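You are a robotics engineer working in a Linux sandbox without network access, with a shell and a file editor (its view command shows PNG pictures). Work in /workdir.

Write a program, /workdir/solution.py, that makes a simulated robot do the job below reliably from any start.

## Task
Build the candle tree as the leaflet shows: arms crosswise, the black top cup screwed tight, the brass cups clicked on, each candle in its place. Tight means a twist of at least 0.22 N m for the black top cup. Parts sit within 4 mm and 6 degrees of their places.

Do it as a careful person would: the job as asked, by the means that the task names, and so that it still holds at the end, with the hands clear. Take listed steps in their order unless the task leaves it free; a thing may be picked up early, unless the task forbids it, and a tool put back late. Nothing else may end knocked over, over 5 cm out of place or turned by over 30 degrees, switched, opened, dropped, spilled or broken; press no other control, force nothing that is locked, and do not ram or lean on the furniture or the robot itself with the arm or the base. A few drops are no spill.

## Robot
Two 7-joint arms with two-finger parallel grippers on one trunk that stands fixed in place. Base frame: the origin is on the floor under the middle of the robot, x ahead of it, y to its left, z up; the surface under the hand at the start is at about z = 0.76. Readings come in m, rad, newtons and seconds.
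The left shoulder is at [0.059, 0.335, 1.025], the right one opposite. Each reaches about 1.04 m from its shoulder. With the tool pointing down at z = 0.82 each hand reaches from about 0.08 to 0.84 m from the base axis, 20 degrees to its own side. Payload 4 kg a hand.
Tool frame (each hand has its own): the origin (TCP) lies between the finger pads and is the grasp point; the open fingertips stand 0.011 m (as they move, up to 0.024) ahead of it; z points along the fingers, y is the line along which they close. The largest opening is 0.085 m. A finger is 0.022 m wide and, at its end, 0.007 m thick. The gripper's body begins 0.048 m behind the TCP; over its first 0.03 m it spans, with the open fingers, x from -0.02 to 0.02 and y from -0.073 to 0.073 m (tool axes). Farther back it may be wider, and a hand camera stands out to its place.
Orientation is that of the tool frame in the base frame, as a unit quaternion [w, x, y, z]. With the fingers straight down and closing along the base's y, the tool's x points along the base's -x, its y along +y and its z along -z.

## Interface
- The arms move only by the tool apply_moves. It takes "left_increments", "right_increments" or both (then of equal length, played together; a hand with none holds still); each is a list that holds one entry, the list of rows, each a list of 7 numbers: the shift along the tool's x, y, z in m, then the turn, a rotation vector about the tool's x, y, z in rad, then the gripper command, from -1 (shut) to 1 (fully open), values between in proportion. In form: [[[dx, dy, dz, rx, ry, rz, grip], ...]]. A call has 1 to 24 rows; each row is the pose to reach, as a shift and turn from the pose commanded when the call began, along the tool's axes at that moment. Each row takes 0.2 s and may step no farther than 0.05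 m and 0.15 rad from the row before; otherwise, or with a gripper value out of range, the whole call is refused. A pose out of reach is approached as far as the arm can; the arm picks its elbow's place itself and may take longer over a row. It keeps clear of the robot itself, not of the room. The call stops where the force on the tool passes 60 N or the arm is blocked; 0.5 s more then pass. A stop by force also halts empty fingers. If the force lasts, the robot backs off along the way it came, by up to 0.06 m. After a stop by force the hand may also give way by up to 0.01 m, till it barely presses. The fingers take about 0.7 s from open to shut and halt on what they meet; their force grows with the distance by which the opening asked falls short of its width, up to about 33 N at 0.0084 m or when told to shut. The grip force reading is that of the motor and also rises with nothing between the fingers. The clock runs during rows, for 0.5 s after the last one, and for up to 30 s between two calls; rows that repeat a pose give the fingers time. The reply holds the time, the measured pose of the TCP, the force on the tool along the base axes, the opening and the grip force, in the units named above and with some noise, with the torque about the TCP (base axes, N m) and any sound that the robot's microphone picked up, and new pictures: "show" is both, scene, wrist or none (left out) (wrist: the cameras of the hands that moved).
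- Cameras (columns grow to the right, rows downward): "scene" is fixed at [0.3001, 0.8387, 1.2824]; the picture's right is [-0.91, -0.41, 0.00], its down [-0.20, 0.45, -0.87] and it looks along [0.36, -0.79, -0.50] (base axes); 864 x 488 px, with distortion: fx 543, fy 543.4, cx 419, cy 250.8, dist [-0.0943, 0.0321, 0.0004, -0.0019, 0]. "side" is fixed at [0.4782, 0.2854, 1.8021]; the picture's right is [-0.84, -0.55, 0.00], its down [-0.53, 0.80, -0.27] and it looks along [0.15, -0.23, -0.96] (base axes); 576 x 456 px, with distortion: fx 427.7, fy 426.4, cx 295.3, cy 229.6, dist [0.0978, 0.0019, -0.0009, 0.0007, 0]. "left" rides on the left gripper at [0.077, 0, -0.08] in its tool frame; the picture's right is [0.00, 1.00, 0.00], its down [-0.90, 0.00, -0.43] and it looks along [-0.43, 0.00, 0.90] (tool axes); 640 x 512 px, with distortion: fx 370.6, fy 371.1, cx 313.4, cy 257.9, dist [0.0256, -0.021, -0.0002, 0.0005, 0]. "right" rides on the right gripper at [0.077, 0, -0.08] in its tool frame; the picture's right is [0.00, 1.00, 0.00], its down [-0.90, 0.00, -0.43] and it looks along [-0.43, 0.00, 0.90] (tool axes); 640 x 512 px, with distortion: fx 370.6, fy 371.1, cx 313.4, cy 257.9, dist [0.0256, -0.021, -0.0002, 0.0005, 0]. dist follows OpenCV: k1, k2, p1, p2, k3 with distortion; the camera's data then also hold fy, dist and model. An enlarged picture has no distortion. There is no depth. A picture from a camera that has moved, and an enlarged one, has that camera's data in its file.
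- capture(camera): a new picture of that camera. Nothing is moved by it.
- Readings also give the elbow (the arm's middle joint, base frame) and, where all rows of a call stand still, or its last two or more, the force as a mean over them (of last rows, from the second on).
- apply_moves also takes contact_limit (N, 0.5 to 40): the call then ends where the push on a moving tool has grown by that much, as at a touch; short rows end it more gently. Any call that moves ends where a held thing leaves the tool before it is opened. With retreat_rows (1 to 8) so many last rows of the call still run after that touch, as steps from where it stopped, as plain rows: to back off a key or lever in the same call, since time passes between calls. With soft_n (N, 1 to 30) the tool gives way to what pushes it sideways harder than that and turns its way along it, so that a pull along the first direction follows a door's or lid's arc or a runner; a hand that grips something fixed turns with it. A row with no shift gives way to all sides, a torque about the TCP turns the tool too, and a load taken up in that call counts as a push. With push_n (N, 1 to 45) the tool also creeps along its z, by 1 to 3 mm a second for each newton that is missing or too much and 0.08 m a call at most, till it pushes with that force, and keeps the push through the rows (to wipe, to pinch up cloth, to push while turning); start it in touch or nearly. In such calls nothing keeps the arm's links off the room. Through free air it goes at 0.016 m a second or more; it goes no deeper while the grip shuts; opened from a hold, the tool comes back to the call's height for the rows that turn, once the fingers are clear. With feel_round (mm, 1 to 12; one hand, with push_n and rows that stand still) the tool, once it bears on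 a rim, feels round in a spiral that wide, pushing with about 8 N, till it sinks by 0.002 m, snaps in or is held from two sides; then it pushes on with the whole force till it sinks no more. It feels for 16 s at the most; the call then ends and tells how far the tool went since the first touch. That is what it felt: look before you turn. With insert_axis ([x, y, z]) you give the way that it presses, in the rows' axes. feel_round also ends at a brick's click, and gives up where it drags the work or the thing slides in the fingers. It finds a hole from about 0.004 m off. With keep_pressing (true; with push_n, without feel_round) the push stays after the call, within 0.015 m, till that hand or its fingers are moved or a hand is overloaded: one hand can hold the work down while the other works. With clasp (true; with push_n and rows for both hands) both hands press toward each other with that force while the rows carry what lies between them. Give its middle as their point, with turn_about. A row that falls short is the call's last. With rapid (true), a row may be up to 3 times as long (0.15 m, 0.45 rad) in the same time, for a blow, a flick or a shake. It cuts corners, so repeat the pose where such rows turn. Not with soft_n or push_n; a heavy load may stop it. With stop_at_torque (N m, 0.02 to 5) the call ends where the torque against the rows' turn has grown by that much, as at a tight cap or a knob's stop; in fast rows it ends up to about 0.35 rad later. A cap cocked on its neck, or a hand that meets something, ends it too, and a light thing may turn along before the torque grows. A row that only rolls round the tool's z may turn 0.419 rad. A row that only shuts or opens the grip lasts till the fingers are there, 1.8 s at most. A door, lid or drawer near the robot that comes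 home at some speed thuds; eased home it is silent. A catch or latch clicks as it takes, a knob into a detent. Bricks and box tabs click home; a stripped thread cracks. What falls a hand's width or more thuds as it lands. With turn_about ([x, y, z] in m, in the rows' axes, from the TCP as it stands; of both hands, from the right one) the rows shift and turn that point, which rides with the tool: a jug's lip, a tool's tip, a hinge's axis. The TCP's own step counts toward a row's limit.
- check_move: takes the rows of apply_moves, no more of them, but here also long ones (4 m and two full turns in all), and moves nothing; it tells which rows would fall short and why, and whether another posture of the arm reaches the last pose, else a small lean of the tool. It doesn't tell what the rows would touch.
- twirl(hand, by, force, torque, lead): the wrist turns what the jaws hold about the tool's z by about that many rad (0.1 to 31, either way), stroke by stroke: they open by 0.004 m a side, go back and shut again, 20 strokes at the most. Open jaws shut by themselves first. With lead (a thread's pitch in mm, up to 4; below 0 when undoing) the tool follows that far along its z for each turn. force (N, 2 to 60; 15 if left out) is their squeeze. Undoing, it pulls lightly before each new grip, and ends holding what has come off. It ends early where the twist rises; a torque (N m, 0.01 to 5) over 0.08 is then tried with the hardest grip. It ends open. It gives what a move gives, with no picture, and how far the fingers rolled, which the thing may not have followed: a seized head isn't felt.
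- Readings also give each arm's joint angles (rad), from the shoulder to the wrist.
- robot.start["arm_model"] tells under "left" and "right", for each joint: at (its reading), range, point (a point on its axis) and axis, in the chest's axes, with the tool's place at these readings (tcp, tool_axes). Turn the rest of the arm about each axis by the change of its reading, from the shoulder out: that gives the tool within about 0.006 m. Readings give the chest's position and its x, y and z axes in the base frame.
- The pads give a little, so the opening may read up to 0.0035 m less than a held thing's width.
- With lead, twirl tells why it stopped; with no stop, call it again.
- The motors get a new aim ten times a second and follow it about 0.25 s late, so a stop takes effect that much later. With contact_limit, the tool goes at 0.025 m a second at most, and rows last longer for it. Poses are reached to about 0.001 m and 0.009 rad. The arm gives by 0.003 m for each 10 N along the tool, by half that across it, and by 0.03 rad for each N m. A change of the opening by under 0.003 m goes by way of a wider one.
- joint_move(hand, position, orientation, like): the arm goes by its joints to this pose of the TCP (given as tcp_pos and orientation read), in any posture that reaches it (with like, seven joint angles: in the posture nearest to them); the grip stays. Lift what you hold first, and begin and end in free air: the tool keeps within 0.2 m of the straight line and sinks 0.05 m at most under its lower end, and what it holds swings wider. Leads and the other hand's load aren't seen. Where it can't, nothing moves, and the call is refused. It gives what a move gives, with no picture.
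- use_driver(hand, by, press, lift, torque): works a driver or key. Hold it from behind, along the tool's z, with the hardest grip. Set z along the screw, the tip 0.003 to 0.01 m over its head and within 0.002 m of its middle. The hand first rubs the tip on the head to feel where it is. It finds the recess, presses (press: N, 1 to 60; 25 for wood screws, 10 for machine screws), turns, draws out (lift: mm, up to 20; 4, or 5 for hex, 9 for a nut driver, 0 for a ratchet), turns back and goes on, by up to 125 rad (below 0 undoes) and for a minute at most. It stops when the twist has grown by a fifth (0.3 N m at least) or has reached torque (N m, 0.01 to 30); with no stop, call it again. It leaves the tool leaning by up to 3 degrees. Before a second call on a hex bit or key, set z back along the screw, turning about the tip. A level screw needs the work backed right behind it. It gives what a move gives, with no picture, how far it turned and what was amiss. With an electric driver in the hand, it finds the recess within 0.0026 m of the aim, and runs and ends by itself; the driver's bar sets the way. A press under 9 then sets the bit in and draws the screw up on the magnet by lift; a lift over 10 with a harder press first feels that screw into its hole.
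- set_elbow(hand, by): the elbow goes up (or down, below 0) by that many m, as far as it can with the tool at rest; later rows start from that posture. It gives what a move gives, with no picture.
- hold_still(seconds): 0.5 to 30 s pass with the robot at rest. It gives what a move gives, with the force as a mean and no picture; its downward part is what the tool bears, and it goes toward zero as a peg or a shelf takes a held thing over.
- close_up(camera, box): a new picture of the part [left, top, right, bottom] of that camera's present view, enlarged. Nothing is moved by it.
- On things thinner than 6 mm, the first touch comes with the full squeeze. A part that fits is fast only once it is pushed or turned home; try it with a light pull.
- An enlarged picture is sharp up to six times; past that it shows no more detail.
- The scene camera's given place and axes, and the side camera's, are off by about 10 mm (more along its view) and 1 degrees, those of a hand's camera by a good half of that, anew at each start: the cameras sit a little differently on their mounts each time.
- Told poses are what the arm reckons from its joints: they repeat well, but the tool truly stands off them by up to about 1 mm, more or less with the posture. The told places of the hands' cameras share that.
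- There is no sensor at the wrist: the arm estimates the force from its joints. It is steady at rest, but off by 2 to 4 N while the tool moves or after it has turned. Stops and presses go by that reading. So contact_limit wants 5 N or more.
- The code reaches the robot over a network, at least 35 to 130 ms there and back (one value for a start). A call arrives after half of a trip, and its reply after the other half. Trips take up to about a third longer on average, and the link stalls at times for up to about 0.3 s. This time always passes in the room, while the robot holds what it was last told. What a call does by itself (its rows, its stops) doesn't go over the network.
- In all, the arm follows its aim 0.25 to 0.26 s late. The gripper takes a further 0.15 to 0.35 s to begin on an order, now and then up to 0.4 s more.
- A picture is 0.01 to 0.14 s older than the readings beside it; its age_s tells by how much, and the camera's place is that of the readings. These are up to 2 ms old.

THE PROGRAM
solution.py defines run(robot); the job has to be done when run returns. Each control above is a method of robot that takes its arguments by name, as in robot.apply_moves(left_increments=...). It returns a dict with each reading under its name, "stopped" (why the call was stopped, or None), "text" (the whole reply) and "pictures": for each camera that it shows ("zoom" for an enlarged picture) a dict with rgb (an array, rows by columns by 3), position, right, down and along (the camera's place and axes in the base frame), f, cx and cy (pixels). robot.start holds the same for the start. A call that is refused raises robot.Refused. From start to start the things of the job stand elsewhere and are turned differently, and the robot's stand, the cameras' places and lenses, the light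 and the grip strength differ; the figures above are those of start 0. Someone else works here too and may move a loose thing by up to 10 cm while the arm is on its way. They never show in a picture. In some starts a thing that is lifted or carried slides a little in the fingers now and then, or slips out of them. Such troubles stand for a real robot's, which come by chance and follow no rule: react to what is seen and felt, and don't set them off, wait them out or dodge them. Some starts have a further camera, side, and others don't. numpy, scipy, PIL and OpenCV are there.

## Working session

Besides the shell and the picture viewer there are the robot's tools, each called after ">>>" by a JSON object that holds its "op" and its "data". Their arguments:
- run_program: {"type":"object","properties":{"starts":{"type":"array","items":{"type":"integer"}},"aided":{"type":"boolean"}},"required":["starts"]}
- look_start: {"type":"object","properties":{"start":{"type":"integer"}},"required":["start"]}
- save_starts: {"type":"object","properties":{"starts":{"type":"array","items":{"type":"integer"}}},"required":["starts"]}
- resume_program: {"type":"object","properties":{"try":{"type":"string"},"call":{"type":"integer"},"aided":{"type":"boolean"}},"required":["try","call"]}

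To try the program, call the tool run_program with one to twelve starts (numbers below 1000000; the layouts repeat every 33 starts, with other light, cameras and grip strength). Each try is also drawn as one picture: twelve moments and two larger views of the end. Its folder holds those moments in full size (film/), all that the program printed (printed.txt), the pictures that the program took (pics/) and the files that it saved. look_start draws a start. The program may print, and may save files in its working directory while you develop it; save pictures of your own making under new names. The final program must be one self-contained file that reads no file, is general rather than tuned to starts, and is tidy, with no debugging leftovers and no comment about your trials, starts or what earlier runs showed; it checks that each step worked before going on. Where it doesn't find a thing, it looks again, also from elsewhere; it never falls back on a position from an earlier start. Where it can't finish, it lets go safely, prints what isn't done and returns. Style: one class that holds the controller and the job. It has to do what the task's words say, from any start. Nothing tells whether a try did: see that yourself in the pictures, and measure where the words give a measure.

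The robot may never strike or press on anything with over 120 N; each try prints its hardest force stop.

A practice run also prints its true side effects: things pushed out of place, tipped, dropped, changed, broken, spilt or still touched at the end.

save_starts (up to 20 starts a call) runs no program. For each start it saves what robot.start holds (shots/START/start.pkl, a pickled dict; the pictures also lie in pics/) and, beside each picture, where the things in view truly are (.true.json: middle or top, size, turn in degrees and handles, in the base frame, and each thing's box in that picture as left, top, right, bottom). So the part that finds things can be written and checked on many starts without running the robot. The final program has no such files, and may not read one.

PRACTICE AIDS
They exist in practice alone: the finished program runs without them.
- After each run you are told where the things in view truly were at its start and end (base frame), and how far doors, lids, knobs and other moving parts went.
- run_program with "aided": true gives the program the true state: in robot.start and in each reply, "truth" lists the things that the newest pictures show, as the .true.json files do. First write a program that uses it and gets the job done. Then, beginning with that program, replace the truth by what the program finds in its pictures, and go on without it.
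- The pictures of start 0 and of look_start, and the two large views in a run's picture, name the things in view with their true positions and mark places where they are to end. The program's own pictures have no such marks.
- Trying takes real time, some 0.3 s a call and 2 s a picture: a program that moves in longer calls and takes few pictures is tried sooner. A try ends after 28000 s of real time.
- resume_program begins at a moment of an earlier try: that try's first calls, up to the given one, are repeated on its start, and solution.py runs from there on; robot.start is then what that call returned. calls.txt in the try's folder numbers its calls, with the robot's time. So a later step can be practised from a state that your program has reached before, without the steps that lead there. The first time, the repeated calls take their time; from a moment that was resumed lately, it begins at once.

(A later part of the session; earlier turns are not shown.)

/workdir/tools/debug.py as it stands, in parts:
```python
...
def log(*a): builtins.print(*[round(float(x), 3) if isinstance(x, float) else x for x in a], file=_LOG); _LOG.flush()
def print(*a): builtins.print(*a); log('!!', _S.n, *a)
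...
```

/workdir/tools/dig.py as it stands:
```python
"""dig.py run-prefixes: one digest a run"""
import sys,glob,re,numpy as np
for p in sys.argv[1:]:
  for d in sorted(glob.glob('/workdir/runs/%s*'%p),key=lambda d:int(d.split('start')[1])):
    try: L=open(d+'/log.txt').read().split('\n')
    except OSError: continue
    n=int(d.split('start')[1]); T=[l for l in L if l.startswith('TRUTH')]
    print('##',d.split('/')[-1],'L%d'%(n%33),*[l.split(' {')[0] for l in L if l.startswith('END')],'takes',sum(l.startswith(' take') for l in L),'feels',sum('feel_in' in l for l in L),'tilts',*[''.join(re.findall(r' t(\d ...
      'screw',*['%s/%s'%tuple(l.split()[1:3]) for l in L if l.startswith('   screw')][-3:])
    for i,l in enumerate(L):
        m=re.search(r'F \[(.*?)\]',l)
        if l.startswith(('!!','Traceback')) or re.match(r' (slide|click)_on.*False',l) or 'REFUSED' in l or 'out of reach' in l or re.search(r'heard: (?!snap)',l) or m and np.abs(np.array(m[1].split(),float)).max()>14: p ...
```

>>> {"op": "run_program", "data": {"starts": [33,34,35,40,42,44,45,46,49,52,58,63], "aided": true}}

```text
start 33: the program ran to its end; ended at 1010 s after 586 calls; force stops 0; side effects: none; picture: runs/025_start33/film.png
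truly, at the start (base frame, m): candle tree base middle [0.708, 0.11, 0.831], turned -33.0 degrees; wide green bead middle [0.61, 0.356, 0.784], turned 110.0 degrees; round red bead middle [0.692, 0.387, 0.787], turned -6.0 degrees; slim white bead middle [0.783, 0.394, 0.782], turned -21.0 degrees; long wooden arm middle [0.696, 0.472, 0.776], turned 178.0 degrees; short wooden arm middle [0.554, 0.161, 0.769], turned 78.0 degrees; green taper candle middle [0.726, -0.075, 0.807], turned 49.0 degrees; green taper candle middle [0.67, 0.008, 0.77], turned 0.0 degrees; white taper candle middle [0.672, -0.196, 0.807], turned 75.0 degrees; white taper candle middle [0.801, 0.01, 0.77], turned 0.0 degrees; red taper candle middle [0.742, -0.116, 0.807], turned -167.0 degrees; black top cup middle [0.528, -0.228, 0.776], turned -99.0 degrees; brass candle cup middle [0.572, -0.118, 0.784], turned -132.0 degrees; brass candle cup middle [0.563, 0.043, 0.775], turned -19.0 degrees; brass candle cup middle [0.718, -0.311, 0.775], turned 102.0 degrees; brass candle cup middle [0.72, -0.198, 0.784], turned -90.0 degrees
truly, at the end (base frame, m): candle tree base middle [0.708, 0.109, 0.831], turned -42.0 degrees; wide green bead middle [0.709, 0.109, 0.797], turned 59.0 degrees; round red bead middle [0.709, 0.109, 0.84], turned -28.0 degrees; slim white bead middle [0.709, 0.109, 0.881], turned -50.0 degrees; long wooden arm middle [0.709, 0.109, 0.821], turned -133.0 degrees; short wooden arm middle [0.709, 0.109, 0.867], turned 136.0 degrees; green taper candle middle [0.642, 0.039, 0.873], turned 58.0 degrees; green taper candle middle [0.776, 0.182, 0.872], turned -157.0 degrees; white taper candle middle [0.753, 0.067, 0.918], turned 97.0 degrees; white taper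 candle middle [0.665, 0.15, 0.918], turned -122.0 degrees; red taper candle middle [0.708, 0.11, 0.944], turned 161.0 degrees; black top cup middle [0.708, 0.109, 0.909], turned 108.0 degrees; brass candle cup middle [0.776, 0.181, 0.837], turned -117.0 degrees; brass candle cup middle [0.752, 0.068, 0.883], turned -9.0 degrees; brass candle cup middle [0.665, 0.151, 0.883], turned 110.0 degrees; brass candle cup middle [0.642, 0.038, 0.838], turned -76.0 degrees
The candle tree is built.

start 34: the program ran to its end; ended at 943 s after 553 calls; force stops 0; side effects: none; picture: runs/025_start34/film.png
truly, at the start (base frame, m): candle tree base middle [0.747, 0.014, 0.831], turned -86.0 degrees; wide green bead middle [0.565, 0.071, 0.775], turned 124.0 degrees; round red bead middle [0.681, 0.13, 0.778], turned -71.0 degrees; slim white bead middle [0.537, 0.261, 0.772], turned 88.0 degrees; long wooden arm middle [0.736, 0.437, 0.775], turned 82.0 degrees; short wooden arm middle [0.684, 0.266, 0.784], turned -17.0 degrees; green taper candle middle [0.601, -0.227, 0.807], turned 7.0 degrees; green taper candle middle [0.684, -0.217, 0.807], turned 91.0 degrees; white taper candle middle [0.764, -0.263, 0.807], turned -146.0 degrees; white taper candle middle [0.667, -0.258, 0.807], turned -111.0 degrees; red taper candle middle [0.745, -0.213, 0.807], turned 25.0 degrees; black top cup middle [0.615, -0.058, 0.775], turned 163.0 degrees; brass candle cup middle [0.58, -0.148, 0.784], turned 96.0 degrees; brass candle cup middle [0.555, -0.32, 0.775], turned -52.0 degrees; brass candle cup middle [0.681, -0.122, 0.775], turned 37.0 degrees; brass candle cup middle [0.72, -0.336, 0.784], turned -74.0 degrees
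truly, at the end (base frame, m): candle tree base middle [0.752, 0.012, 0.831], turned -103.0 degrees; wide green bead middle [0.753, 0.012, 0.797], turned 107.0 degrees; round red bead middle [0.753, 0.012, 0.84], turned -103.0 degrees; slim white bead middle [0.752, 0.011, 0.881], turned 131.0 degrees; long wooden arm middle [0.752, 0.012, 0.821], turned -14.0 degrees; short wooden arm middle [0.752, 0.012, 0.867], turned -104.0 degrees; green taper candle middle [0.846, -0.011, 0.872], turned 25.0 degrees; green taper candle middle [0.657, 0.035, 0.872], turned 111.0 degrees; white taper candle middle [0.736, -0.047, 0.918], turned -127.0 degrees; white taper candle middle [0.766, 0.069, 0.919], turned -174.0 degrees; red taper candle middle [0.752, 0.012, 0.944], turned 42.0 degrees; black top cup middle [0.752, 0.012, 0.909], turned 128.0 degrees; brass candle cup middle [0.767, 0.07, 0.884], turned 92.0 degrees; brass candle cup middle [0.737, -0.047, 0.883], turned -50.0 degrees; brass candle cup middle [0.657, 0.035, 0.837], turned 59.0 degrees; brass candle cup middle [0.847, -0.012, 0.837], turned -29.0 degrees
Setback: the long arm isn't where it was seen.
The candle tree is built.

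start 35: the program ran to its end; ended at 1063 s after 621 calls; force stops 0; side effects: none; picture: runs/025_start35/film.png
truly, at the start (base frame, m): candle tree base middle [0.635, 0.017, 0.831], turned -170.0 degrees; wide green bead middle [0.633, 0.213, 0.784], turned 136.0 degrees; round red bead middle [0.51, 0.048, 0.778], turned -118.0 degrees; slim white bead middle [0.499, 0.251, 0.782], turned -6.0 degrees; long wooden arm middle [0.597, 0.422, 0.779], turned -113.0 degrees; short wooden arm middle [0.612, 0.272, 0.786], turned -3.0 degrees; green taper candle middle [0.776, -0.31, 0.77], turned -90.0 degrees; green taper candle middle [0.569, -0.199, 0.807], turned 76.0 degrees; white taper candle middle [0.632, -0.361, 0.807], turned -135.0 degrees; white taper candle middle [0.569, -0.146, 0.77], turned -11.0 degrees; red taper candle middle [0.585, -0.355, 0.807], turned -8.0 degrees; black top cup middle [0.467, -0.253, 0.784], turned 144.0 degrees; brass candle cup middle [0.501, -0.034, 0.775], turned 164.0 degrees; brass candle cup middle [0.663, -0.156, 0.775], turned -29.0 degrees; brass candle cup middle [0.509, -0.118, 0.775], turned 90.0 degrees; brass candle cup middle [0.56, -0.453, 0.775], turned -108.0 degrees
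truly, at the end (base frame, m): candle tree base middle [0.635, 0.017, 0.831], turned 180.0 degrees; wide green bead middle [0.635, 0.017, 0.797], turned 101.0 degrees; round red bead middle [0.634, 0.016, 0.84], turned -102.0 degrees; slim white bead middle [0.634, 0.016, 0.881], turned -5.0 degrees; long wooden arm middle [0.635, 0.017, 0.821], turned 90.0 degrees; short wooden arm middle [0.635, 0.017, 0.867], turned -1.0 degrees; green taper candle middle [0.633, -0.081, 0.872], turned -18.0 degrees; green taper candle middle [0.635, 0.115, 0.872], turned 103.0 degrees; white taper candle middle [0.694, 0.016, 0.919], turned -99.0 degrees; white taper candle middle [0.576, 0.017, 0.918], turned 85.0 degrees; red taper candle middle [0.635, 0.017, 0.944], turned 31.0 degrees; black top cup middle [0.635, 0.017, 0.909], turned -66.0 degrees; brass candle cup middle [0.635, 0.115, 0.837], turned 132.0 degrees; brass candle cup middle [0.575, 0.018, 0.883], turned -121.0 degrees; brass candle cup middle [0.695, 0.016, 0.884], turned 107.0 degrees; brass candle cup middle [0.634, -0.081, 0.837], turned -65.0 degrees
Setback: the black top cup slipped out of the fingers.
Setback: the white candle slipped out of the fingers.
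The candle tree is built.

start 40: the program ran to its end; ended at 1028 s after 591 calls; force stops 0; side effects: none; picture: runs/025_start40/film.png
truly, at the start (base frame, m): candle tree base middle [0.604, 0.101, 0.831], turned 178.0 degrees; wide green bead middle [0.404, 0.36, 0.781], turned -56.0 degrees; round red bead middle [0.545, 0.308, 0.787], turned -90.0 degrees; slim white bead middle [0.471, 0.313, 0.782], turned -36.0 degrees; long wooden arm middle [0.547, 0.47, 0.782], turned -21.0 degrees; short wooden arm middle [0.589, 0.237, 0.769], turned 4.0 degrees; green taper candle middle [0.463, -0.001, 0.77], turned -8.0 degrees; green taper candle middle [0.645, -0.212, 0.811], turned -90.0 degrees; white taper candle middle [0.571, -0.1, 0.807], turned 106.0 degrees; white taper candle middle [0.768, -0.001, 0.77], turned 175.0 degrees; red taper candle middle [0.498, -0.045, 0.807], turned -113.0 degrees; black top cup middle [0.402, -0.184, 0.776], turned 136.0 degrees; brass candle cup middle [0.392, -0.118, 0.775], turned -133.0 degrees; brass candle cup middle [0.492, -0.23, 0.784], turned 145.0 degrees; brass candle cup middle [0.415, 0.047, 0.775], turned -72.0 degrees; brass candle cup middle [0.569, -0.254, 0.777], turned 173.0 degrees
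truly, at the end (base frame, m): candle tree base middle [0.604, 0.101, 0.831], turned 172.0 degrees; wide green bead middle [0.603, 0.101, 0.797], turned -76.0 degrees; round red bead middle [0.603, 0.101, 0.84], turned -92.0 degrees; slim white bead middle [0.603, 0.101, 0.881], turned -106.0 degrees; long wooden arm middle [0.603, 0.101, 0.821], turned -7.0 degrees; short wooden arm middle [0.604, 0.101, 0.867], turned -98.0 degrees; green taper candle middle [0.506, 0.114, 0.872], turned -69.0 degrees; green taper candle middle [0.7, 0.089, 0.873], turned -74.0 degrees; white taper candle middle [0.612, 0.161, 0.918], turned 126.0 degrees; white taper candle middle [0.597, 0.042, 0.918], turned 126.0 degrees; red taper candle middle [0.604, 0.101, 0.944], turned -96.0 degrees; black top cup middle [0.604, 0.101, 0.909], turned -51.0 degrees; brass candle cup middle [0.612, 0.16, 0.883], turned -114.0 degrees; brass candle cup middle [0.7, 0.089, 0.838], turned 124.0 degrees; brass candle cup middle [0.506, 0.114, 0.837], turned -37.0 degrees; brass candle cup middle [0.596, 0.042, 0.883], turned -90.0 degrees
Setback: the brass cup isn't where it was seen.
The candle tree is built.

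start 42: the program ran to its end; ended at 1321 s after 729 calls; force stops 0; side effects: none; picture: runs/025_start42/film.png
truly, at the start (base frame, m): candle tree base middle [0.721, 0.019, 0.831], turned -88.0 degrees; wide green bead middle [0.696, -0.096, 0.775], turned 13.0 degrees; round red bead middle [0.575, 0.047, 0.778], turned -70.0 degrees; slim white bead middle [0.756, 0.225, 0.782], turned 95.0 degrees; long wooden arm middle [0.692, 0.421, 0.773], turned -15.0 degrees; short wooden arm middle [0.756, 0.152, 0.769], turned 165.0 degrees; green taper candle middle [0.748, -0.128, 0.798], turned 2.0 degrees; green taper candle middle [0.756, -0.216, 0.807], turned 139.0 degrees; white taper candle middle [0.594, -0.191, 0.807], turned 79.0 degrees; white taper candle middle [0.706, -0.214, 0.807], turned -81.0 degrees; red taper candle middle [0.665, -0.178, 0.807], turned 12.0 degrees; black top cup middle [0.525, -0.212, 0.775], turned 105.0 degrees; brass candle cup middle [0.553, -0.279, 0.778], turned -7.0 degrees; brass candle cup middle [0.582, -0.059, 0.775], turned 150.0 degrees; brass candle cup middle [0.642, -0.303, 0.784], turned 109.0 degrees; brass candle cup middle [0.717, -0.386, 0.775], turned -138.0 degrees
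truly, at the end (base frame, m): candle tree base middle [0.718, 0.014, 0.831], turned -113.0 degrees; wide green bead middle [0.719, 0.013, 0.797], turned 24.0 degrees; round red bead middle [0.718, 0.014, 0.84], turned -108.0 degrees; slim white bead middle [0.718, 0.013, 0.881], turned 58.0 degrees; long wooden arm middle [0.718, 0.014, 0.821], turned -115.0 degrees; short wooden arm middle [0.718, 0.014, 0.867], turned 155.0 degrees; green taper candle middle [0.761, 0.102, 0.872], turned 14.0 degrees; green taper candle middle [0.678, -0.075, 0.872], turned 154.0 degrees; white taper candle middle [0.774, -0.011, 0.918], turned 84.0 degrees; white taper candle middle [0.664, 0.039, 0.918], turned -60.0 degrees; red taper candle middle [0.718, 0.014, 0.944], turned 28.0 degrees; black top cup middle [0.718, 0.014, 0.909], turned 87.0 degrees; brass candle cup middle [0.677, -0.075, 0.837], turned 150.0 degrees; brass candle cup middle [0.759, 0.103, 0.837], turned 172.0 degrees; brass candle cup middle [0.664, 0.039, 0.883], turned 151.0 degrees; brass candle cup middle [0.773, -0.012, 0.883], turned -67.0 degrees
Setback: the long arm doesn't go on.
Setback: no short arm is to be seen.
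Setback: the tree isn't where it was.
The candle tree is built.

start 44: the program ran to its end; ended at 1141 s after 662 calls; force stops 0; side effects: none; picture: runs/025_start44/film.png
truly, at the start (base frame, m): candle tree base middle [0.608, -0.016, 0.831], turned -93.0 degrees; wide green bead middle [0.445, 0.413, 0.78], turned 96.0 degrees; round red bead middle [0.446, 0.151, 0.778], turned -17.0 degrees; slim white bead middle [0.385, 0.241, 0.772], turned -74.0 degrees; long wooden arm middle [0.586, 0.435, 0.776], turned 157.0 degrees; short wooden arm middle [0.508, 0.295, 0.785], turned -12.0 degrees; green taper candle middle [0.435, -0.31, 0.807], turned 10.0 degrees; green taper candle middle [0.45, -0.215, 0.807], turned 164.0 degrees; white taper candle middle [0.727, -0.325, 0.77], turned -90.0 degrees; white taper candle middle [0.544, -0.175, 0.807], turned 34.0 degrees; red taper candle middle [0.604, -0.158, 0.807], turned 119.0 degrees; black top cup middle [0.484, -0.314, 0.784], turned 172.0 degrees; brass candle cup middle [0.381, -0.226, 0.775], turned -123.0 degrees; brass candle cup middle [0.481, 0.042, 0.775], turned 61.0 degrees; brass candle cup middle [0.459, -0.153, 0.784], turned -48.0 degrees; brass candle cup middle [0.461, -0.06, 0.775], turned -145.0 degrees
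truly, at the end (base frame, m): candle tree base middle [0.608, -0.036, 0.831], turned -126.0 degrees; wide green bead middle [0.608, -0.037, 0.797], turned -26.0 degrees; round red bead middle [0.609, -0.036, 0.84], turned -111.0 degrees; slim white bead middle [0.608, -0.037, 0.881], turned 179.0 degrees; long wooden arm middle [0.609, -0.037, 0.821], turned 53.0 degrees; short wooden arm middle [0.608, -0.036, 0.867], turned -38.0 degrees; green taper candle middle [0.55, -0.114, 0.872], turned 80.0 degrees; green taper candle middle [0.669, 0.041, 0.873], turned -172.0 degrees; white taper candle middle [0.56, -0.001, 0.918], turned -38.0 degrees; white taper candle middle [0.655, -0.073, 0.919], turned 41.0 degrees; red taper candle middle [0.608, -0.037, 0.944], turned 77.0 degrees; black top cup middle [0.608, -0.036, 0.909], turned 157.0 degrees; brass candle cup middle [0.561, 0.001, 0.883], turned -101.0 degrees; brass candle cup middle [0.668, 0.041, 0.838], turned 79.0 degrees; brass candle cup middle [0.655, -0.073, 0.884], turned -40.0 degrees; brass candle cup middle [0.549, -0.115, 0.837], turned -154.0 degrees
Setback: the black top cup doesn't get fast.
The candle tree is built.

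start 45: the program ran to its end; ended at 1939 s after 1171 calls; force stops 0; side effects: none; picture: runs/025_start45/film.png
truly, at the start (base frame, m): candle tree base middle [0.739, 0.095, 0.831], turned 1.0 degrees; wide green bead middle [0.616, 0.079, 0.775], turned -120.0 degrees; round red bead middle [0.763, 0.277, 0.787], turned 35.0 degrees; slim white bead middle [0.782, 0.371, 0.782], turned -114.0 degrees; long wooden arm middle [0.724, 0.532, 0.774], turned 128.0 degrees; short wooden arm middle [0.628, 0.239, 0.769], turned 173.0 degrees; green taper candle middle [0.736, -0.149, 0.807], turned -150.0 degrees; green taper candle middle [0.666, -0.086, 0.807], turned 71.0 degrees; white taper candle middle [0.67, -0.133, 0.807], turned -151.0 degrees; white taper candle middle [0.673, -0.214, 0.807], turned 151.0 degrees; red taper candle middle [0.82, 0.009, 0.77], turned -1.0 degrees; black top cup middle [0.62, -0.299, 0.775], turned -96.0 degrees; brass candle cup middle [0.552, -0.135, 0.777], turned 139.0 degrees; brass candle cup middle [0.592, 0.002, 0.775], turned -9.0 degrees; brass candle cup middle [0.664, -0.015, 0.775], turned -88.0 degrees; brass candle cup middle [0.71, -0.325, 0.775], turned -12.0 degrees
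truly, at the end (base frame, m): candle tree base middle [0.735, 0.09, 0.831], turned -49.0 degrees; wide green bead middle [0.735, 0.09, 0.797], turned -157.0 degrees; round red bead middle [0.735, 0.091, 0.84], turned -26.0 degrees; slim white bead middle [0.735, 0.09, 0.881], turned -169.0 degrees; long wooden arm middle [0.735, 0.09, 0.821], turned 41.0 degrees; short wooden arm middle [0.735, 0.09, 0.867], turned 129.0 degrees; green taper candle middle [0.662, 0.028, 0.872], turned -135.0 degrees; green taper candle middle [0.809, 0.153, 0.872], turned 78.0 degrees; white taper candle middle [0.773, 0.044, 0.918], turned -142.0 degrees; white taper candle middle [0.698, 0.135, 0.918], turned 171.0 degrees; red taper candle middle [0.736, 0.09, 0.944], turned -71.0 degrees; black top cup middle [0.735, 0.09, 0.909], turned -156.0 degrees; brass candle cup middle [0.697, 0.136, 0.883], turned 144.0 degrees; brass candle cup middle [0.809, 0.154, 0.837], turned -17.0 degrees; brass candle cup middle [0.661, 0.026, 0.837], turned -119.0 degrees; brass candle cup middle [0.773, 0.044, 0.883], turned 33.0 degrees
Setback: the short arm isn't where it was seen.
Setback: the short arm slipped out of the fingers.
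Setback: the black top cup doesn't get fast.
Setback: the black top cup doesn't get fast.
Setback: the black top cup doesn't get fast.
The candle tree is built.

start 46: the program ran to its end; ended at 915 s after 535 calls; force stops 0; side effects: none; picture: runs/025_start46/film.png
truly, at the start (base frame, m): candle tree base middle [0.731, 0.121, 0.831], turned 178.0 degrees; wide green bead middle [0.623, 0.281, 0.784], turned 169.0 degrees; round red bead middle [0.68, 0.011, 0.778], turned 8.0 degrees; slim white bead middle [0.711, 0.304, 0.782], turned 133.0 degrees; long wooden arm middle [0.729, 0.507, 0.769], turned -6.0 degrees; short wooden arm middle [0.75, 0.397, 0.786], turned -12.0 degrees; green taper candle middle [0.696, -0.069, 0.807], turned -171.0 degrees; green taper candle middle [0.609, -0.135, 0.807], turned 11.0 degrees; white taper candle middle [0.629, -0.026, 0.798], turned 2.0 degrees; white taper candle middle [0.877, -0.06, 0.77], turned 90.0 degrees; red taper candle middle [0.746, -0.126, 0.807], turned -22.0 degrees; black top cup middle [0.55, -0.012, 0.775], turned 178.0 degrees; brass candle cup middle [0.685, -0.299, 0.775], turned -11.0 degrees; brass candle cup middle [0.576, -0.283, 0.775], turned 90.0 degrees; brass candle cup middle [0.603, 0.072, 0.775], turned -75.0 degrees; brass candle cup middle [0.551, -0.187, 0.777], turned -11.0 degrees
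truly, at the end (base frame, m): candle tree base middle [0.729, 0.124, 0.831], turned 171.0 degrees; wide green bead middle [0.729, 0.124, 0.797], turned 173.0 degrees; round red bead middle [0.73, 0.125, 0.84], turned 31.0 degrees; slim white bead middle [0.729, 0.123, 0.881], turned 132.0 degrees; long wooden arm middle [0.729, 0.124, 0.821], turned -99.0 degrees; short wooden arm middle [0.73, 0.124, 0.867], turned -8.0 degrees; green taper candle middle [0.715, 0.026, 0.872], turned -161.0 degrees; green taper candle middle [0.744, 0.221, 0.872], turned 31.0 degrees; white taper candle middle [0.791, 0.115, 0.918], turned 7.0 degrees; white taper candle middle [0.67, 0.133, 0.918], turned 80.0 degrees; red taper candle middle [0.729, 0.124, 0.944], turned 5.0 degrees; black top cup middle [0.729, 0.124, 0.909], turned 155.0 degrees; brass candle cup middle [0.715, 0.027, 0.837], turned 48.0 degrees; brass candle cup middle [0.744, 0.221, 0.837], turned 121.0 degrees; brass candle cup middle [0.789, 0.115, 0.883], turned -79.0 degrees; brass candle cup middle [0.67, 0.133, 0.883], turned 8.0 degrees
The candle tree is built.

start 49: the program ran to its end; ended at 2222 s after 1107 calls; force stops 0; side effects: none; picture: runs/025_start49/film.png
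truly, at the start (base frame, m): candle tree base middle [0.577, 0.103, 0.831], turned -164.0 degrees; wide green bead middle [0.652, -0.025, 0.775], turned 25.0 degrees; round red bead middle [0.448, 0.134, 0.778], turned -16.0 degrees; slim white bead middle [0.722, 0.243, 0.772], turned -111.0 degrees; long wooden arm middle [0.567, 0.5, 0.778], turned -44.0 degrees; short wooden arm middle [0.483, 0.341, 0.778], turned 172.0 degrees; green taper candle middle [0.77, -0.127, 0.77], turned -90.0 degrees; green taper candle middle [0.569, -0.183, 0.807], turned -45.0 degrees; white taper candle middle [0.6, -0.093, 0.807], turned 49.0 degrees; white taper candle middle [0.636, -0.179, 0.807], turned -140.0 degrees; red taper candle middle [0.773, -0.158, 0.77], turned 90.0 degrees; black top cup middle [0.505, -0.027, 0.775], turned 4.0 degrees; brass candle cup middle [0.503, -0.186, 0.784], turned -154.0 degrees; brass candle cup middle [0.477, -0.288, 0.784], turned 17.0 degrees; brass candle cup middle [0.611, -0.31, 0.775], turned 66.0 degrees; brass candle cup middle [0.62, -0.248, 0.784], turned -90.0 degrees
truly, at the end (base frame, m): candle tree base middle [0.579, 0.104, 0.831], turned -172.0 degrees; wide green bead middle [0.58, 0.104, 0.797], turned 52.0 degrees; round red bead middle [0.58, 0.104, 0.84], turned 6.0 degrees; slim white bead middle [0.579, 0.104, 0.881], turned -131.0 degrees; long wooden arm middle [0.579, 0.103, 0.821], turned 7.0 degrees; short wooden arm middle [0.579, 0.104, 0.867], turned 96.0 degrees; green taper candle middle [0.77, -0.127, 0.77], turned -90.0 degrees; green taper candle middle [0.677, 0.115, 0.872], turned -26.0 degrees; white taper candle middle [0.573, 0.164, 0.918], turned 67.0 degrees; white taper candle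 middle [0.586, 0.045, 0.919], turned -129.0 degrees; red taper candle middle [0.773, -0.158, 0.77], turned 90.0 degrees; black top cup middle [0.579, 0.104, 0.909], turned -17.0 degrees; brass candle cup middle [0.573, 0.163, 0.883], turned 174.0 degrees; brass candle cup middle [0.677, 0.116, 0.837], turned -8.0 degrees; brass candle cup middle [0.586, 0.044, 0.884], turned 90.0 degrees; brass candle cup middle [0.482, 0.091, 0.837], turned -79.0 degrees
Setback: there is no way to take the green candle.
Setback: there is no way to take the green candle.
Setback: there is no way to take the green candle.
Setback: there is no way to take the green candle.
Setback: there is no way to take the red candle.
Setback: there is no way to take the red candle.
Setback: there is no way to take the red candle.
Setback: there is no way to take the red candle.
Setback: there is no way to take the green candle.
Setback: there is no way to take the green candle.
Setback: there is no way to take the green candle.
Setback: there is no way to take the green candle.
Not fitted: green candle, red candle.

start 52: the program ran to its end; ended at 859 s after 514 calls; force stops 0; side effects: none; picture: runs/025_start52/film.png
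truly, at the start (base frame, m): candle tree base middle [0.607, 0.101, 0.831], turned -88.0 degrees; wide green bead middle [0.457, 0.313, 0.78], turned 79.0 degrees; round red bead middle [0.529, 0.253, 0.779], turned 179.0 degrees; slim white bead middle [0.65, 0.328, 0.782], turned -76.0 degrees; long wooden arm middle [0.554, 0.512, 0.776], turned -154.0 degrees; short wooden arm middle [0.549, 0.399, 0.785], turned -173.0 degrees; green taper candle middle [0.515, -0.197, 0.807], turned -141.0 degrees; green taper candle middle [0.738, -0.23, 0.798], turned 96.0 degrees; white taper candle middle [0.695, -0.068, 0.811], turned -90.0 degrees; white taper candle middle [0.549, -0.093, 0.807], turned 119.0 degrees; red taper candle middle [0.641, -0.19, 0.807], turned 62.0 degrees; black top cup middle [0.525, -0.29, 0.775], turned -6.0 degrees; brass candle cup middle [0.473, 0.145, 0.775], turned -172.0 degrees; brass candle cup middle [0.473, 0.063, 0.775], turned -59.0 degrees; brass candle cup middle [0.442, -0.156, 0.775], turned 164.0 degrees; brass candle cup middle [0.619, -0.014, 0.775], turned -108.0 degrees
truly, at the end (base frame, m): candle tree base middle [0.606, 0.099, 0.831], turned -94.0 degrees; wide green bead middle [0.606, 0.099, 0.797], turned 78.0 degrees; round red bead middle [0.607, 0.099, 0.84], turned 156.0 degrees; slim white bead middle [0.606, 0.098, 0.881], turned -93.0 degrees; long wooden arm middle [0.607, 0.099, 0.821], turned 86.0 degrees; short wooden arm middle [0.607, 0.099, 0.867], turned 175.0 degrees; green taper candle middle [0.615, 0.196, 0.872], turned -108.0 degrees; green taper candle middle [0.599, 0.001, 0.873], turned 125.0 degrees; white taper candle middle [0.546, 0.104, 0.919], turned -79.0 degrees; white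 taper candle middle [0.667, 0.093, 0.919], turned 130.0 degrees; red taper candle middle [0.606, 0.099, 0.944], turned 92.0 degrees; black top cup middle [0.606, 0.099, 0.909], turned -17.0 degrees; brass candle cup middle [0.599, 0.001, 0.838], turned 173.0 degrees; brass candle cup middle [0.666, 0.093, 0.884], turned -57.0 degrees; brass candle cup middle [0.614, 0.196, 0.837], turned -161.0 degrees; brass candle cup middle [0.547, 0.104, 0.884], turned -93.0 degrees
The candle tree is built.

start 58: the program ran to its end; ended at 554 s after 322 calls; force stops 0; side effects: none; picture: runs/025_start58/film.png
truly, at the start (base frame, m): candle tree base middle [0.719, -0.062, 0.831], turned -101.0 degrees; wide green bead middle [0.76, 0.069, 0.775], turned -168.0 degrees; round red bead middle [0.565, -0.073, 0.778], turned 104.0 degrees; slim white bead middle [0.627, 0.2, 0.782], turned -6.0 degrees; long wooden arm middle [0.59, 0.359, 0.775], turned 166.0 degrees; short wooden arm middle [0.566, 0.146, 0.774], turned -76.0 degrees; green taper candle middle [0.67, -0.211, 0.807], turned 176.0 degrees; green taper candle middle [0.795, -0.362, 0.811], turned -90.0 degrees; white taper candle middle [0.591, -0.237, 0.807], turned 52.0 degrees; white taper candle middle [0.644, -0.308, 0.807], turned 147.0 degrees; red taper candle middle [0.846, -0.151, 0.77], turned -5.0 degrees; black top cup middle [0.534, -0.285, 0.775], turned 131.0 degrees; brass candle cup middle [0.675, -0.443, 0.775], turned -59.0 degrees; brass candle cup middle [0.578, -0.146, 0.775], turned -38.0 degrees; brass candle cup middle [0.733, -0.263, 0.784], turned 43.0 degrees; brass candle cup middle [0.746, -0.372, 0.784], turned -8.0 degrees
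truly, at the end (base frame, m): candle tree base middle [0.719, -0.062, 0.831], turned -101.0 degrees; wide green bead middle [0.719, -0.061, 0.797], turned -173.0 degrees; round red bead middle [0.61, 0.384, 0.778], turned 149.0 degrees; slim white bead middle [0.627, 0.2, 0.782], turned -6.0 degrees; long wooden arm middle [0.611, 0.511, 0.769], turned 165.0 degrees; short wooden arm middle [0.566, 0.146, 0.774], turned -76.0 degrees; green taper candle middle [0.658, -0.244, 0.807], turned 176.0 degrees; green taper candle middle [0.795, -0.362, 0.811], turned -90.0 degrees; white taper candle middle [0.591, -0.237, 0.807], turned 52.0 degrees; white taper candle middle [0.644, -0.308, 0.807], turned 147.0 degrees; red taper candle middle [0.603, -0.524, 0.77], turned 180.0 degrees; black top cup middle [0.534, -0.285, 0.775], turned 131.0 degrees; brass candle cup middle [0.675, -0.443, 0.775], turned -59.0 degrees; brass candle cup middle [0.722, 0.11, 0.775], turned -6.0 degrees; brass candle cup middle [0.733, -0.263, 0.784], turned 43.0 degrees; brass candle cup middle [0.746, -0.372, 0.784], turned -8.0 degrees
Not fitted: long arm, red bead, short arm, white bead, black top cup, brass cup, brass cup, brass cup, brass cup, green candle, green candle, white candle, white candle, red candle.

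start 63: the program ran to its end; ended at 2408 s after 1409 calls; force stops 0; side effects: none; picture: runs/025_start63/film.png
truly, at the start (base frame, m): candle tree base middle [0.645, 0.015, 0.831], turned -90.0 degrees; wide green bead middle [0.474, 0.289, 0.784], turned -132.0 degrees; round red bead middle [0.53, 0.015, 0.778], turned 48.0 degrees; slim white bead middle [0.445, 0.218, 0.772], turned 105.0 degrees; long wooden arm middle [0.586, 0.424, 0.78], turned -140.0 degrees; short wooden arm middle [0.594, 0.324, 0.786], turned 11.0 degrees; green taper candle middle [0.587, -0.373, 0.788], turned -179.0 degrees; green taper candle middle [0.774, -0.271, 0.77], turned 90.0 degrees; white taper candle middle [0.645, -0.299, 0.807], turned 38.0 degrees; white taper candle middle [0.661, -0.194, 0.807], turned 7.0 degrees; red taper candle middle [0.78, -0.167, 0.77], turned 90.0 degrees; black top cup middle [0.585, -0.407, 0.775], turned -149.0 degrees; brass candle cup middle [0.509, -0.058, 0.775], turned 78.0 degrees; brass candle cup middle [0.454, -0.269, 0.775], turned 111.0 degrees; brass candle cup middle [0.585, 0.131, 0.775], turned 18.0 degrees; brass candle cup middle [0.452, 0.024, 0.775], turned 61.0 degrees
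truly, at the end (base frame, m): candle tree base middle [0.648, 0.008, 0.831], turned -117.0 degrees; wide green bead middle [0.649, 0.009, 0.797], turned 139.0 degrees; round red bead middle [0.649, 0.008, 0.84], turned 9.0 degrees; slim white bead middle [0.649, 0.008, 0.881], turned 117.0 degrees; long wooden arm middle [0.649, 0.008, 0.821], turned 63.0 degrees; short wooden arm middle [0.649, 0.008, 0.867], turned -29.0 degrees; green taper candle middle [0.694, 0.095, 0.873], turned -85.0 degrees; green taper candle middle [0.603, -0.079, 0.872], turned 127.0 degrees; white taper candle middle [0.596, 0.037, 0.919], turned 64.0 degrees; white taper candle middle [0.701, -0.02, 0.918], turned 19.0 degrees; red taper candle middle [0.648, 0.008, 0.944], turned 62.0 degrees; black top cup middle [0.648, 0.008, 0.909], turned 173.0 degrees; brass candle cup middle [0.596, 0.037, 0.884], turned 84.0 degrees; brass candle cup middle [0.701, -0.021, 0.883], turned 144.0 degrees; brass candle cup middle [0.694, 0.095, 0.838], turned 31.0 degrees; brass candle cup middle [0.604, -0.079, 0.837], turned 65.0 degrees
Setback: the red bead isn't where it was seen.
Setback: the black top cup doesn't get fast.
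Setback: the black top cup doesn't get fast.
Setback: the black top cup doesn't get fast.
Setback: the black top cup doesn't get fast.
Setback: the black top cup doesn't get fast.
Setback: the tree isn't where it was.
The candle tree is built.
```

```bash
cd /workdir; python tools/dig.py 025
```

```text
## 025_start33 L0 END #586 1010s real 2025s cpu 73s takes 18 feels 0 tilts 000001010000101 screw 25.735/0.016 26.084/0.005 26.433/0.136
    122 slide_on long arm False [0.3 -1.0 3.2]
    686 !! 585 The candle tree is built.
## 025_start34 L1 END #553 942s real 1946s cpu 82s takes 16 feels 0 tilts 00180000011001100 screw 24.818/-0.001 25.124/0.04 25.429/0.195
    58 !! 64 Setback: the long arm isn't where it was seen.
    640 !! 552 The candle tree is built.
## 025_start35 L2 END #621 1063s real 2187s cpu 95s takes 18 feels 0 tilts 000000010000010 screw 26.171/0.004 26.498/0.001 26.825/0.171
    180 !! 166 Setback: the black top cup slipped out of the fingers.
    627 #544 923s r travel 14 [560.5 -194.8 876.7] F [0.6 0.8 0.1] Tz 0.02 w0.0 heard: thud stopped in row 14 (right hand): the held thing left the tool; the commanded pose is no
    628 !! 544 Setback: the white candle slipped out of the fingers.
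    709 !! 620 The candle tree is built.
## 025_start40 L7 END #591 1028s real 2073s cpu 79s takes 17 feels 0 tilts 000000002000002 screw 25.778/-0.003 26.138/-0.004 26.498/0.079
    387 !! 336 Setback: the brass cup isn't where it was seen.
    675 !! 590 The candle tree is built.
## 025_start42 L9 END #729 1321s real 2677s cpu 109s takes 17 feels 2 tilts 000003010000301 screw 30.491/0.003 30.796/0.004 31.101/0.115
    102 slide_on long arm False [0.1 1.4 3.3]
    115 slide_on long arm False [-0.6 2.3 3.4]
    129 slide_on long arm False [0.1 1.8 3.1]
    131 !! 131 Setback: the long arm doesn't go on.
    195 !! 198 Setback: no short arm is to be seen.
    462 !! 429 Setback: the tree isn't where it was.
    822 !! 728 The candle tree is built.
## 025_start44 L11 END #662 1141s real 2382s cpu 99s takes 16 feels 0 tilts 00180000120002100 screw 37.952/-0.002 38.279/0.021 38.606/0.115
    150 #146 304s l travel 12 [308.8 345.3 941.2] F [-1.2 -1.3 0.4] Tz -0.17 w85.2 left hand out of reach, approached as far as the arm can: row 7 (row 7: joint 4 at its end (1 i
    444 !! 370 Setback: the black top cup doesn't get fast.
    787 !! 661 The candle tree is built.
## 025_start45 L12 END #1171 1939s real 4251s cpu 202s takes 19 feels 0 tilts 000003001001030 screw 70.328/0.001 70.633/0.034 70.939/0.072
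    159 !! 153 Setback: the short arm isn't where it was seen.
    205 !! 204 Setback: the short arm slipped out of the fingers.
    598 !! 523 Setback: the black top cup doesn't get fast.
    789 !! 678 Setback: the black top cup doesn't get fast.
    798 #692 1192s l travel 12 [705.8 540.0 1075.8] F [-0.8 2. 0. ] Tz -0.24 w85.1 left hand out of reach, approached as far as the arm can: row 7 (row 7: joint 1 at its end (1 i
    976 !! 829 Setback: the black top cup doesn't get fast.
    1389 !! 1170 The candle tree is built.
## 025_start46 L13 END #535 915s real 1873s cpu 67s takes 17 feels 0 tilts 000001020001020 screw 25.735/-0.001 26.084/0.021 26.433/0.095
    634 !! 534 The candle tree is built.
## 025_start49 L16 END #1107 2222s real 4056s cpu 328s takes 21 feels 1 tilts 001800001101010 screw 25.778/0.003 26.138/0.005 26.498/0.086
    663 !! 564 Setback: there is no way to take the green candle.
    704 !! 614 Setback: there is no way to take the green candle.
    744 !! 663 Setback: there is no way to take the green candle.
    784 !! 712 Setback: there is no way to take the green candle.
    824 !! 761 Setback: there is no way to take the red candle.
    865 !! 811 Setback: there is no way to take the red candle.
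    905 !! 860 Setback: there is no way to take the red candle.
    945 !! 909 Setback: there is no way to take the red candle.
    985 !! 958 Setback: there is no way to take the green candle.
    1024 !! 1006 Setback: there is no way to take the green candle.
    1064 !! 1055 Setback: there is no way to take the green candle.
    1104 !! 1104 Setback: there is no way to take the green candle.
    1107 !! 1106 Not fitted: green candle, red candle.
## 025_start52 L19 END #514 859s real 1763s cpu 67s takes 16 feels 0 tilts 01800001000000010 screw 25.778/0.0 26.138/-0.0 26.498/0.095
    607 !! 513 The candle tree is built.
## 025_start58 L25 END #322 554s real 905s cpu 61s takes 18 feels 0 tilts 0 screw
    358 !! 321 Not fitted: long arm, red bead, short arm, white bead, black top cup, brass cup, brass cup, brass cup, brass cup, green candle, green candle, white candle, white c
## 025_start63 L30 END #1409 2408s real 5481s cpu 268s takes 20 feels 1 tilts 00180001001000110 screw 97.455/-0.001 97.792/-0.001 98.128/0.115
    83 !! 84 Setback: the red bead isn't where it was seen.
    490 !! 420 Setback: the black top cup doesn't get fast.
    676 !! 570 Setback: the black top cup doesn't get fast.
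    860 !! 718 Setback: the black top cup doesn't get fast.
    870 #733 1276s l travel 12 [704.7 541.6 1075.1] F [1.9 0. 1.3] Tz -0.06 w85.1 left hand out of reach, approached as far as the arm can: row 7 (row 7: joint 1 at its end (1 is
    872 #736 joint_move REFUSED it found no way there; nothing moved
    1035 !! 859 Setback: the black top cup doesn't get fast.
    1040 #864 joint_move REFUSED it found no way there; nothing moved
    1210 !! 1000 Setback: the black top cup doesn't get fast.
    1523 !! 1264 Setback: the tree isn't where it was.
    1682 !! 1408 The candle tree is built.
```

```bash
cd /workdir && cat > tools/scr.py <<'E'
import sys,re
for d in sys.argv[1:]:
    L=open('/workdir/runs/%s/log.txt'%d).read().split('\n'); print('##',d); F=''; last=-9; out=[]
    for l in L:
        if l.startswith(' take black') or 'slide_on black' in l: print(l[:150])
        m=re.search(r'(stroke|mount) \d+ \[(.*?)\] F \[(.*?)\] Tz (\S+)',l)
        if m: F='z%s F%s'%(m[2].split()[2],','.join('%.0f'%float(x) for x in m[3].split()))
        if m and m[1]=='mount': out.append('first '+F)
        m=re.match(r'   screw (\S+) (\S+) (.*)',l)
        if m:
            b=re.search(r'black \[(\d+) (-?\d+) (\d+)\] y(\S+) t(\d+)',l); c=re.search(r'candle \[(\d+) (-?\d+) (\d+)\] y(\S+) t(\d+)',l)
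            if float(m[1])-last>(1.5 if float(m[1])<20 else 3) or abs(float(m[2]))>0.02: last=float(m[1]); out.append('%.1f d%s %s cup z%s y%s t%s base %s,%s y%s'%(float(m[1]),m[2],F,b[3],b[4][:-2],b[5],c[1],c[2],c[4][:-2]))
    print('\n'.join(' | '.join(out[i:i+2]) for i in range(0,len(out),2)))
E
python tools/scr.py 025_start63 025_start44 025_start42 025_start34 025_start52
```

```text
## 025_start63
 take black top cup [585.2 -407.0 775.0] lean 0 right cost 0.2 tilt 0.55 [-6.6 0.0 40.3] twist 0.5>0.5 to [645.6 15.2 893.2]
 slide_on black top cup True [0.1 0.3 5.8]
first z942.1 F2,-0,6 | 3.9 d-0.004 z938.9 F-2,1,1 cup z913 y16 t0 base 645,15 y-90
6.5 d0.002 z937.7 F-1,-1,-2 cup z912 y-139 t0 base 645,15 y-90 | 9.2 d-0.001 z936.7 F-0,2,-1 cup z912 y75 t0 base 645,15 y-90
11.8 d0.001 z937.2 F-0,-3,0 cup z911 y-69 t0 base 645,15 y-90 | 14.4 d-0.001 z935.7 F-2,-4,-0 cup z911 y147 t0 base 645,15 y-90
17.0 d0.002 z936.5 F-2,1,-0 cup z910 y3 t0 base 645,15 y-90 | 19.6 d0.001 z935.6 F-2,-1,1 cup z910 y-141 t0 base 645,15 y-90
22.9 d0.001 z934.9 F-2,-0,-0 cup z909 y42 t0 base 645,15 y-90 | 26.2 d-0.001 z934.4 F-5,-1,1 cup z909 y-137 t0 base 645,15 y-90
29.4 d-0.0 z934.1 F-2,-2,1 cup z909 y-144 t0 base 645,15 y-90 | 32.7 d-0.005 z934.8 F-1,4,-1 cup z909 y-146 t0 base 646,15 y-91
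36.0 d-0.004 z934.2 F-2,1,1 cup z909 y-148 t0 base 646,15 y-92 | 39.3 d-0.0 z933.5 F-0,0,-2 cup z909 y-150 t0 base 646,16 y-92
42.3 d0.0 z933.9 F0,1,0 cup z909 y-152 t0 base 646,15 y-93 | 45.4 d-0.006 z933.7 F-2,1,0 cup z909 y-154 t0 base 646,15 y-93
48.4 d-0.001 z933.2 F-1,2,2 cup z909 y-155 t0 base 646,15 y-93 | 51.4 d0.004 z933.6 F-1,0,2 cup z909 y-156 t0 base 646,15 y-94
54.4 d0.007 z934.1 F-1,0,1 cup z909 y-157 t0 base 646,15 y-94 | 57.5 d-0.003 z934.0 F-0,-1,2 cup z909 y-158 t0 base 646,15 y-94
60.5 d0.007 z933.1 F-2,-1,2 cup z909 y-160 t0 base 645,15 y-95 | 63.5 d0.003 z933.1 F-1,0,2 cup z909 y-160 t0 base 645,15 y-95
66.6 d0.003 z933.9 F0,1,1 cup z909 y-162 t0 base 645,14 y-96 | 69.8 d-0.0 z933.8 F0,1,1 cup z909 y-163 t0 base 645,14 y-96
73.1 d-0.001 z933.9 F-4,1,-0 cup z909 y-163 t0 base 645,14 y-96 | 76.0 d0.03 z933.8 F1,-2,-2 cup z909 y-168 t0 base 645,12 y-101
79.3 d0.005 z933.8 F-0,1,3 cup z909 y-171 t0 base 646,11 y-103 | 80.3 d0.034 z933.9 F-0,3,4 cup z909 y-173 t0 base 647,11 y-104
83.6 d0.001 z934.3 F-2,1,-2 cup z909 y-174 t0 base 647,11 y-105 | 86.8 d0.002 z934.1 F1,-1,0 cup z909 y-175 t0 base 647,11 y-105
90.1 d-0.007 z934.6 F2,2,-1 cup z909 y-176 t0 base 648,11 y-106 | 93.4 d0.001 z933.8 F2,-1,1 cup z909 y-177 t0 base 648,11 y-107
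96.4 d0.04 z933.8 F2,-5,-0 cup z909 y-180 t0 base 646,11 y-110 | 98.1 d0.115 z933.5 F2,-2,-0 cup z909 y173 t0 base 648,8 y-117
## 025_start44
 take black top cup [484.4 -314.0 784.0] lean 0 right cost 1.3 tilt 0.00 [0.0 0.0 38.1] twist 0.2>0.7 to [608.9 -16.3 893.3]
 slide_on black top cup True [0.5 -0.1 4.9]
first z936.7 F4,1,6 | 3.9 d-0.004 z938.7 F7,1,2 cup z913 y2 t0 base 608,-16 y-93
6.5 d0.002 z938.0 F3,2,3 cup z912 y-151 t0 base 608,-16 y-93 | 9.2 d0.0 z937.1 F1,5,1 cup z912 y62 t0 base 608,-16 y-93
11.8 d-0.001 z937.0 F4,3,3 cup z911 y-83 t0 base 608,-16 y-93 | 14.4 d0.0 z936.3 F2,5,0 cup z911 y133 t0 base 608,-16 y-93
17.0 d0.001 z935.3 F2,4,1 cup z910 y-11 t0 base 608,-16 y-93 | 19.6 d0.0 z935.0 F3,3,2 cup z910 y-155 t0 base 608,-16 y-93
22.9 d0.003 z934.5 F0,-1,-1 cup z909 y24 t0 base 608,-16 y-93 | 26.2 d0.001 z934.1 F4,1,-3 cup z909 y-150 t0 base 608,-16 y-93
27.2 d0.043 z934.0 F3,-1,-1 cup z909 y-165 t0 base 609,-17 y-96 | 30.4 d0.01 z933.8 F0,2,0 cup z909 y-171 t0 base 609,-19 y-99
33.7 d0.04 z933.3 F5,-1,0 cup z909 y180 t0 base 610,-24 y-106 | 35.7 d0.044 z933.5 F5,3,1 cup z909 y175 t0 base 610,-26 y-109
36.3 d0.034 z933.3 F5,0,2 cup z909 y172 t0 base 610,-27 y-112 | 37.0 d0.058 z933.3 F4,-4,-2 cup z909 y167 t0 base 608,-29 y-116
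37.6 d0.036 z933.8 F0,-0,-0 cup z909 y165 t0 base 608,-30 y-118 | 38.3 d0.021 z933.8 F4,1,1 cup z909 y163 t0 base 608,-31 y-120
38.6 d0.115 z933.6 F8,-0,1 cup z909 y157 t0 base 608,-36 y-126
## 025_start42
 take black top cup [524.8 -212.4 775.0] lean 0 left cost 0.2 tilt 0.55 [-6.6 0.0 40.3] twist 0.5>0.7 to [720.7 17.4 893.7]
 slide_on black top cup True [0.3 -0.1 5.0]
first z939.6 F-1,0,2 | 3.4 d0.002 z938.0 F-1,-1,3 cup z913 y-52 t0 base 721,19 y-89
5.5 d0.001 z937.8 F-1,-0,2 cup z913 y-170 t0 base 721,19 y-89 | 7.6 d-0.001 z937.6 F-1,-1,3 cup z912 y70 t0 base 721,19 y-89
9.7 d0.001 z936.8 F-0,0,4 cup z912 y-52 t0 base 721,19 y-89 | 11.8 d-0.002 z936.3 F-3,1,2 cup z911 y-166 t0 base 721,19 y-89
13.9 d0.002 z935.8 F-0,-0,3 cup z911 y74 t0 base 721,19 y-89 | 16.0 d0.001 z935.5 F0,-2,3 cup z911 y-50 t0 base 721,19 y-89
18.1 d0.002 z934.8 F-1,-0,2 cup z910 y-163 t0 base 721,19 y-89 | 21.4 d0.002 z934.2 F-1,-2,2 cup z910 y8 t0 base 721,19 y-89
24.7 d-0.001 z932.6 F-1,1,2 cup z909 y178 t0 base 721,19 y-89 | 26.1 d0.049 z933.6 F3,-0,-1 cup z909 y114 t0 base 722,17 y-92
27.4 d0.039 z934.2 F3,-3,0 cup z909 y98 t0 base 716,15 y-106 | 30.5 d0.003 z934.7 F2,-2,0 cup z909 y94 t0 base 716,15 y-106
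31.1 d0.115 z933.9 F3,-0,-5 cup z909 y87 t0 base 718,14 y-113
## 025_start34
 take black top cup [615.1 -58.4 775.0] lean 0 left cost 0.3 tilt 0.55 [-6.6 0.0 40.3] twist 0.7>0.8 to [747.9 14.5 893.3]
 slide_on black top cup True [-0.8 -0.3 5.0]
first z939.4 F-1,-8,2 | 3.1 d0.003 z937.3 F-1,-3,3 cup z913 y-2 t0 base 747,13 y-86
5.0 d-0.0 z936.5 F1,2,0 cup z913 y-110 t0 base 747,13 y-86 | 6.8 d0.004 z936.3 F-5,1,0 cup z912 y143 t0 base 747,14 y-86
8.6 d0.004 z935.3 F-2,1,1 cup z912 y36 t0 base 747,14 y-86 | 10.5 d-0.0 z935.5 F-4,2,2 cup z912 y-72 t0 base 747,14 y-86
12.3 d0.002 z934.7 F-5,3,1 cup z911 y179 t0 base 747,14 y-87 | 14.1 d0.005 z934.6 F-3,2,0 cup z911 y71 t0 base 747,14 y-87
16.0 d0.003 z933.9 F-2,3,3 cup z911 y-36 t0 base 748,14 y-87 | 17.8 d0.01 z933.8 F-0,2,-0 cup z910 y-145 t0 base 748,14 y-88
19.6 d0.009 z932.6 F-4,4,2 cup z910 y108 t0 base 748,14 y-88 | 22.7 d-0.002 z932.6 F-4,-0,-0 cup z909 y-73 t0 base 749,15 y-89
25.1 d0.04 z931.9 F-3,3,-0 cup z909 y144 t0 base 751,16 y-92 | 25.4 d0.195 z931.8 F4,-1,1 cup z909 y128 t0 base 752,12 y-103
## 025_start52
 take black top cup [524.6 -289.3 775.0] lean 0 right cost 0.2 tilt 0.55 [-6.6 0.0 40.3] twist 0.7>0.7 to [606.6 100.1 894.0]
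 slide_on black top cup True [-0.2 0.1 6.1]
first z938.1 F3,-2,2 | 4.2 d0.003 z938.3 F2,0,3 cup z913 y146 t0 base 607,101 y-88
7.1 d0.001 z938.3 F-1,5,1 cup z912 y-19 t0 base 607,101 y-88 | 9.9 d0.002 z937.9 F-1,1,1 cup z912 y-179 t0 base 607,101 y-88
12.8 d0.0 z937.4 F-4,4,3 cup z911 y15 t0 base 607,101 y-88 | 15.7 d0.003 z936.6 F-2,0,2 cup z911 y-143 t0 base 607,101 y-88
18.6 d0.0 z936.2 F1,4,2 cup z910 y52 t0 base 607,101 y-88 | 21.8 d0.002 z935.0 F3,1,-0 cup z910 y-127 t0 base 607,101 y-88
25.1 d-0.001 z934.3 F-5,0,2 cup z909 y48 t0 base 607,101 y-88 | 26.5 d0.095 z933.8 F-1,1,-0 cup z909 y-17 t0 base 606,99 y-94
```

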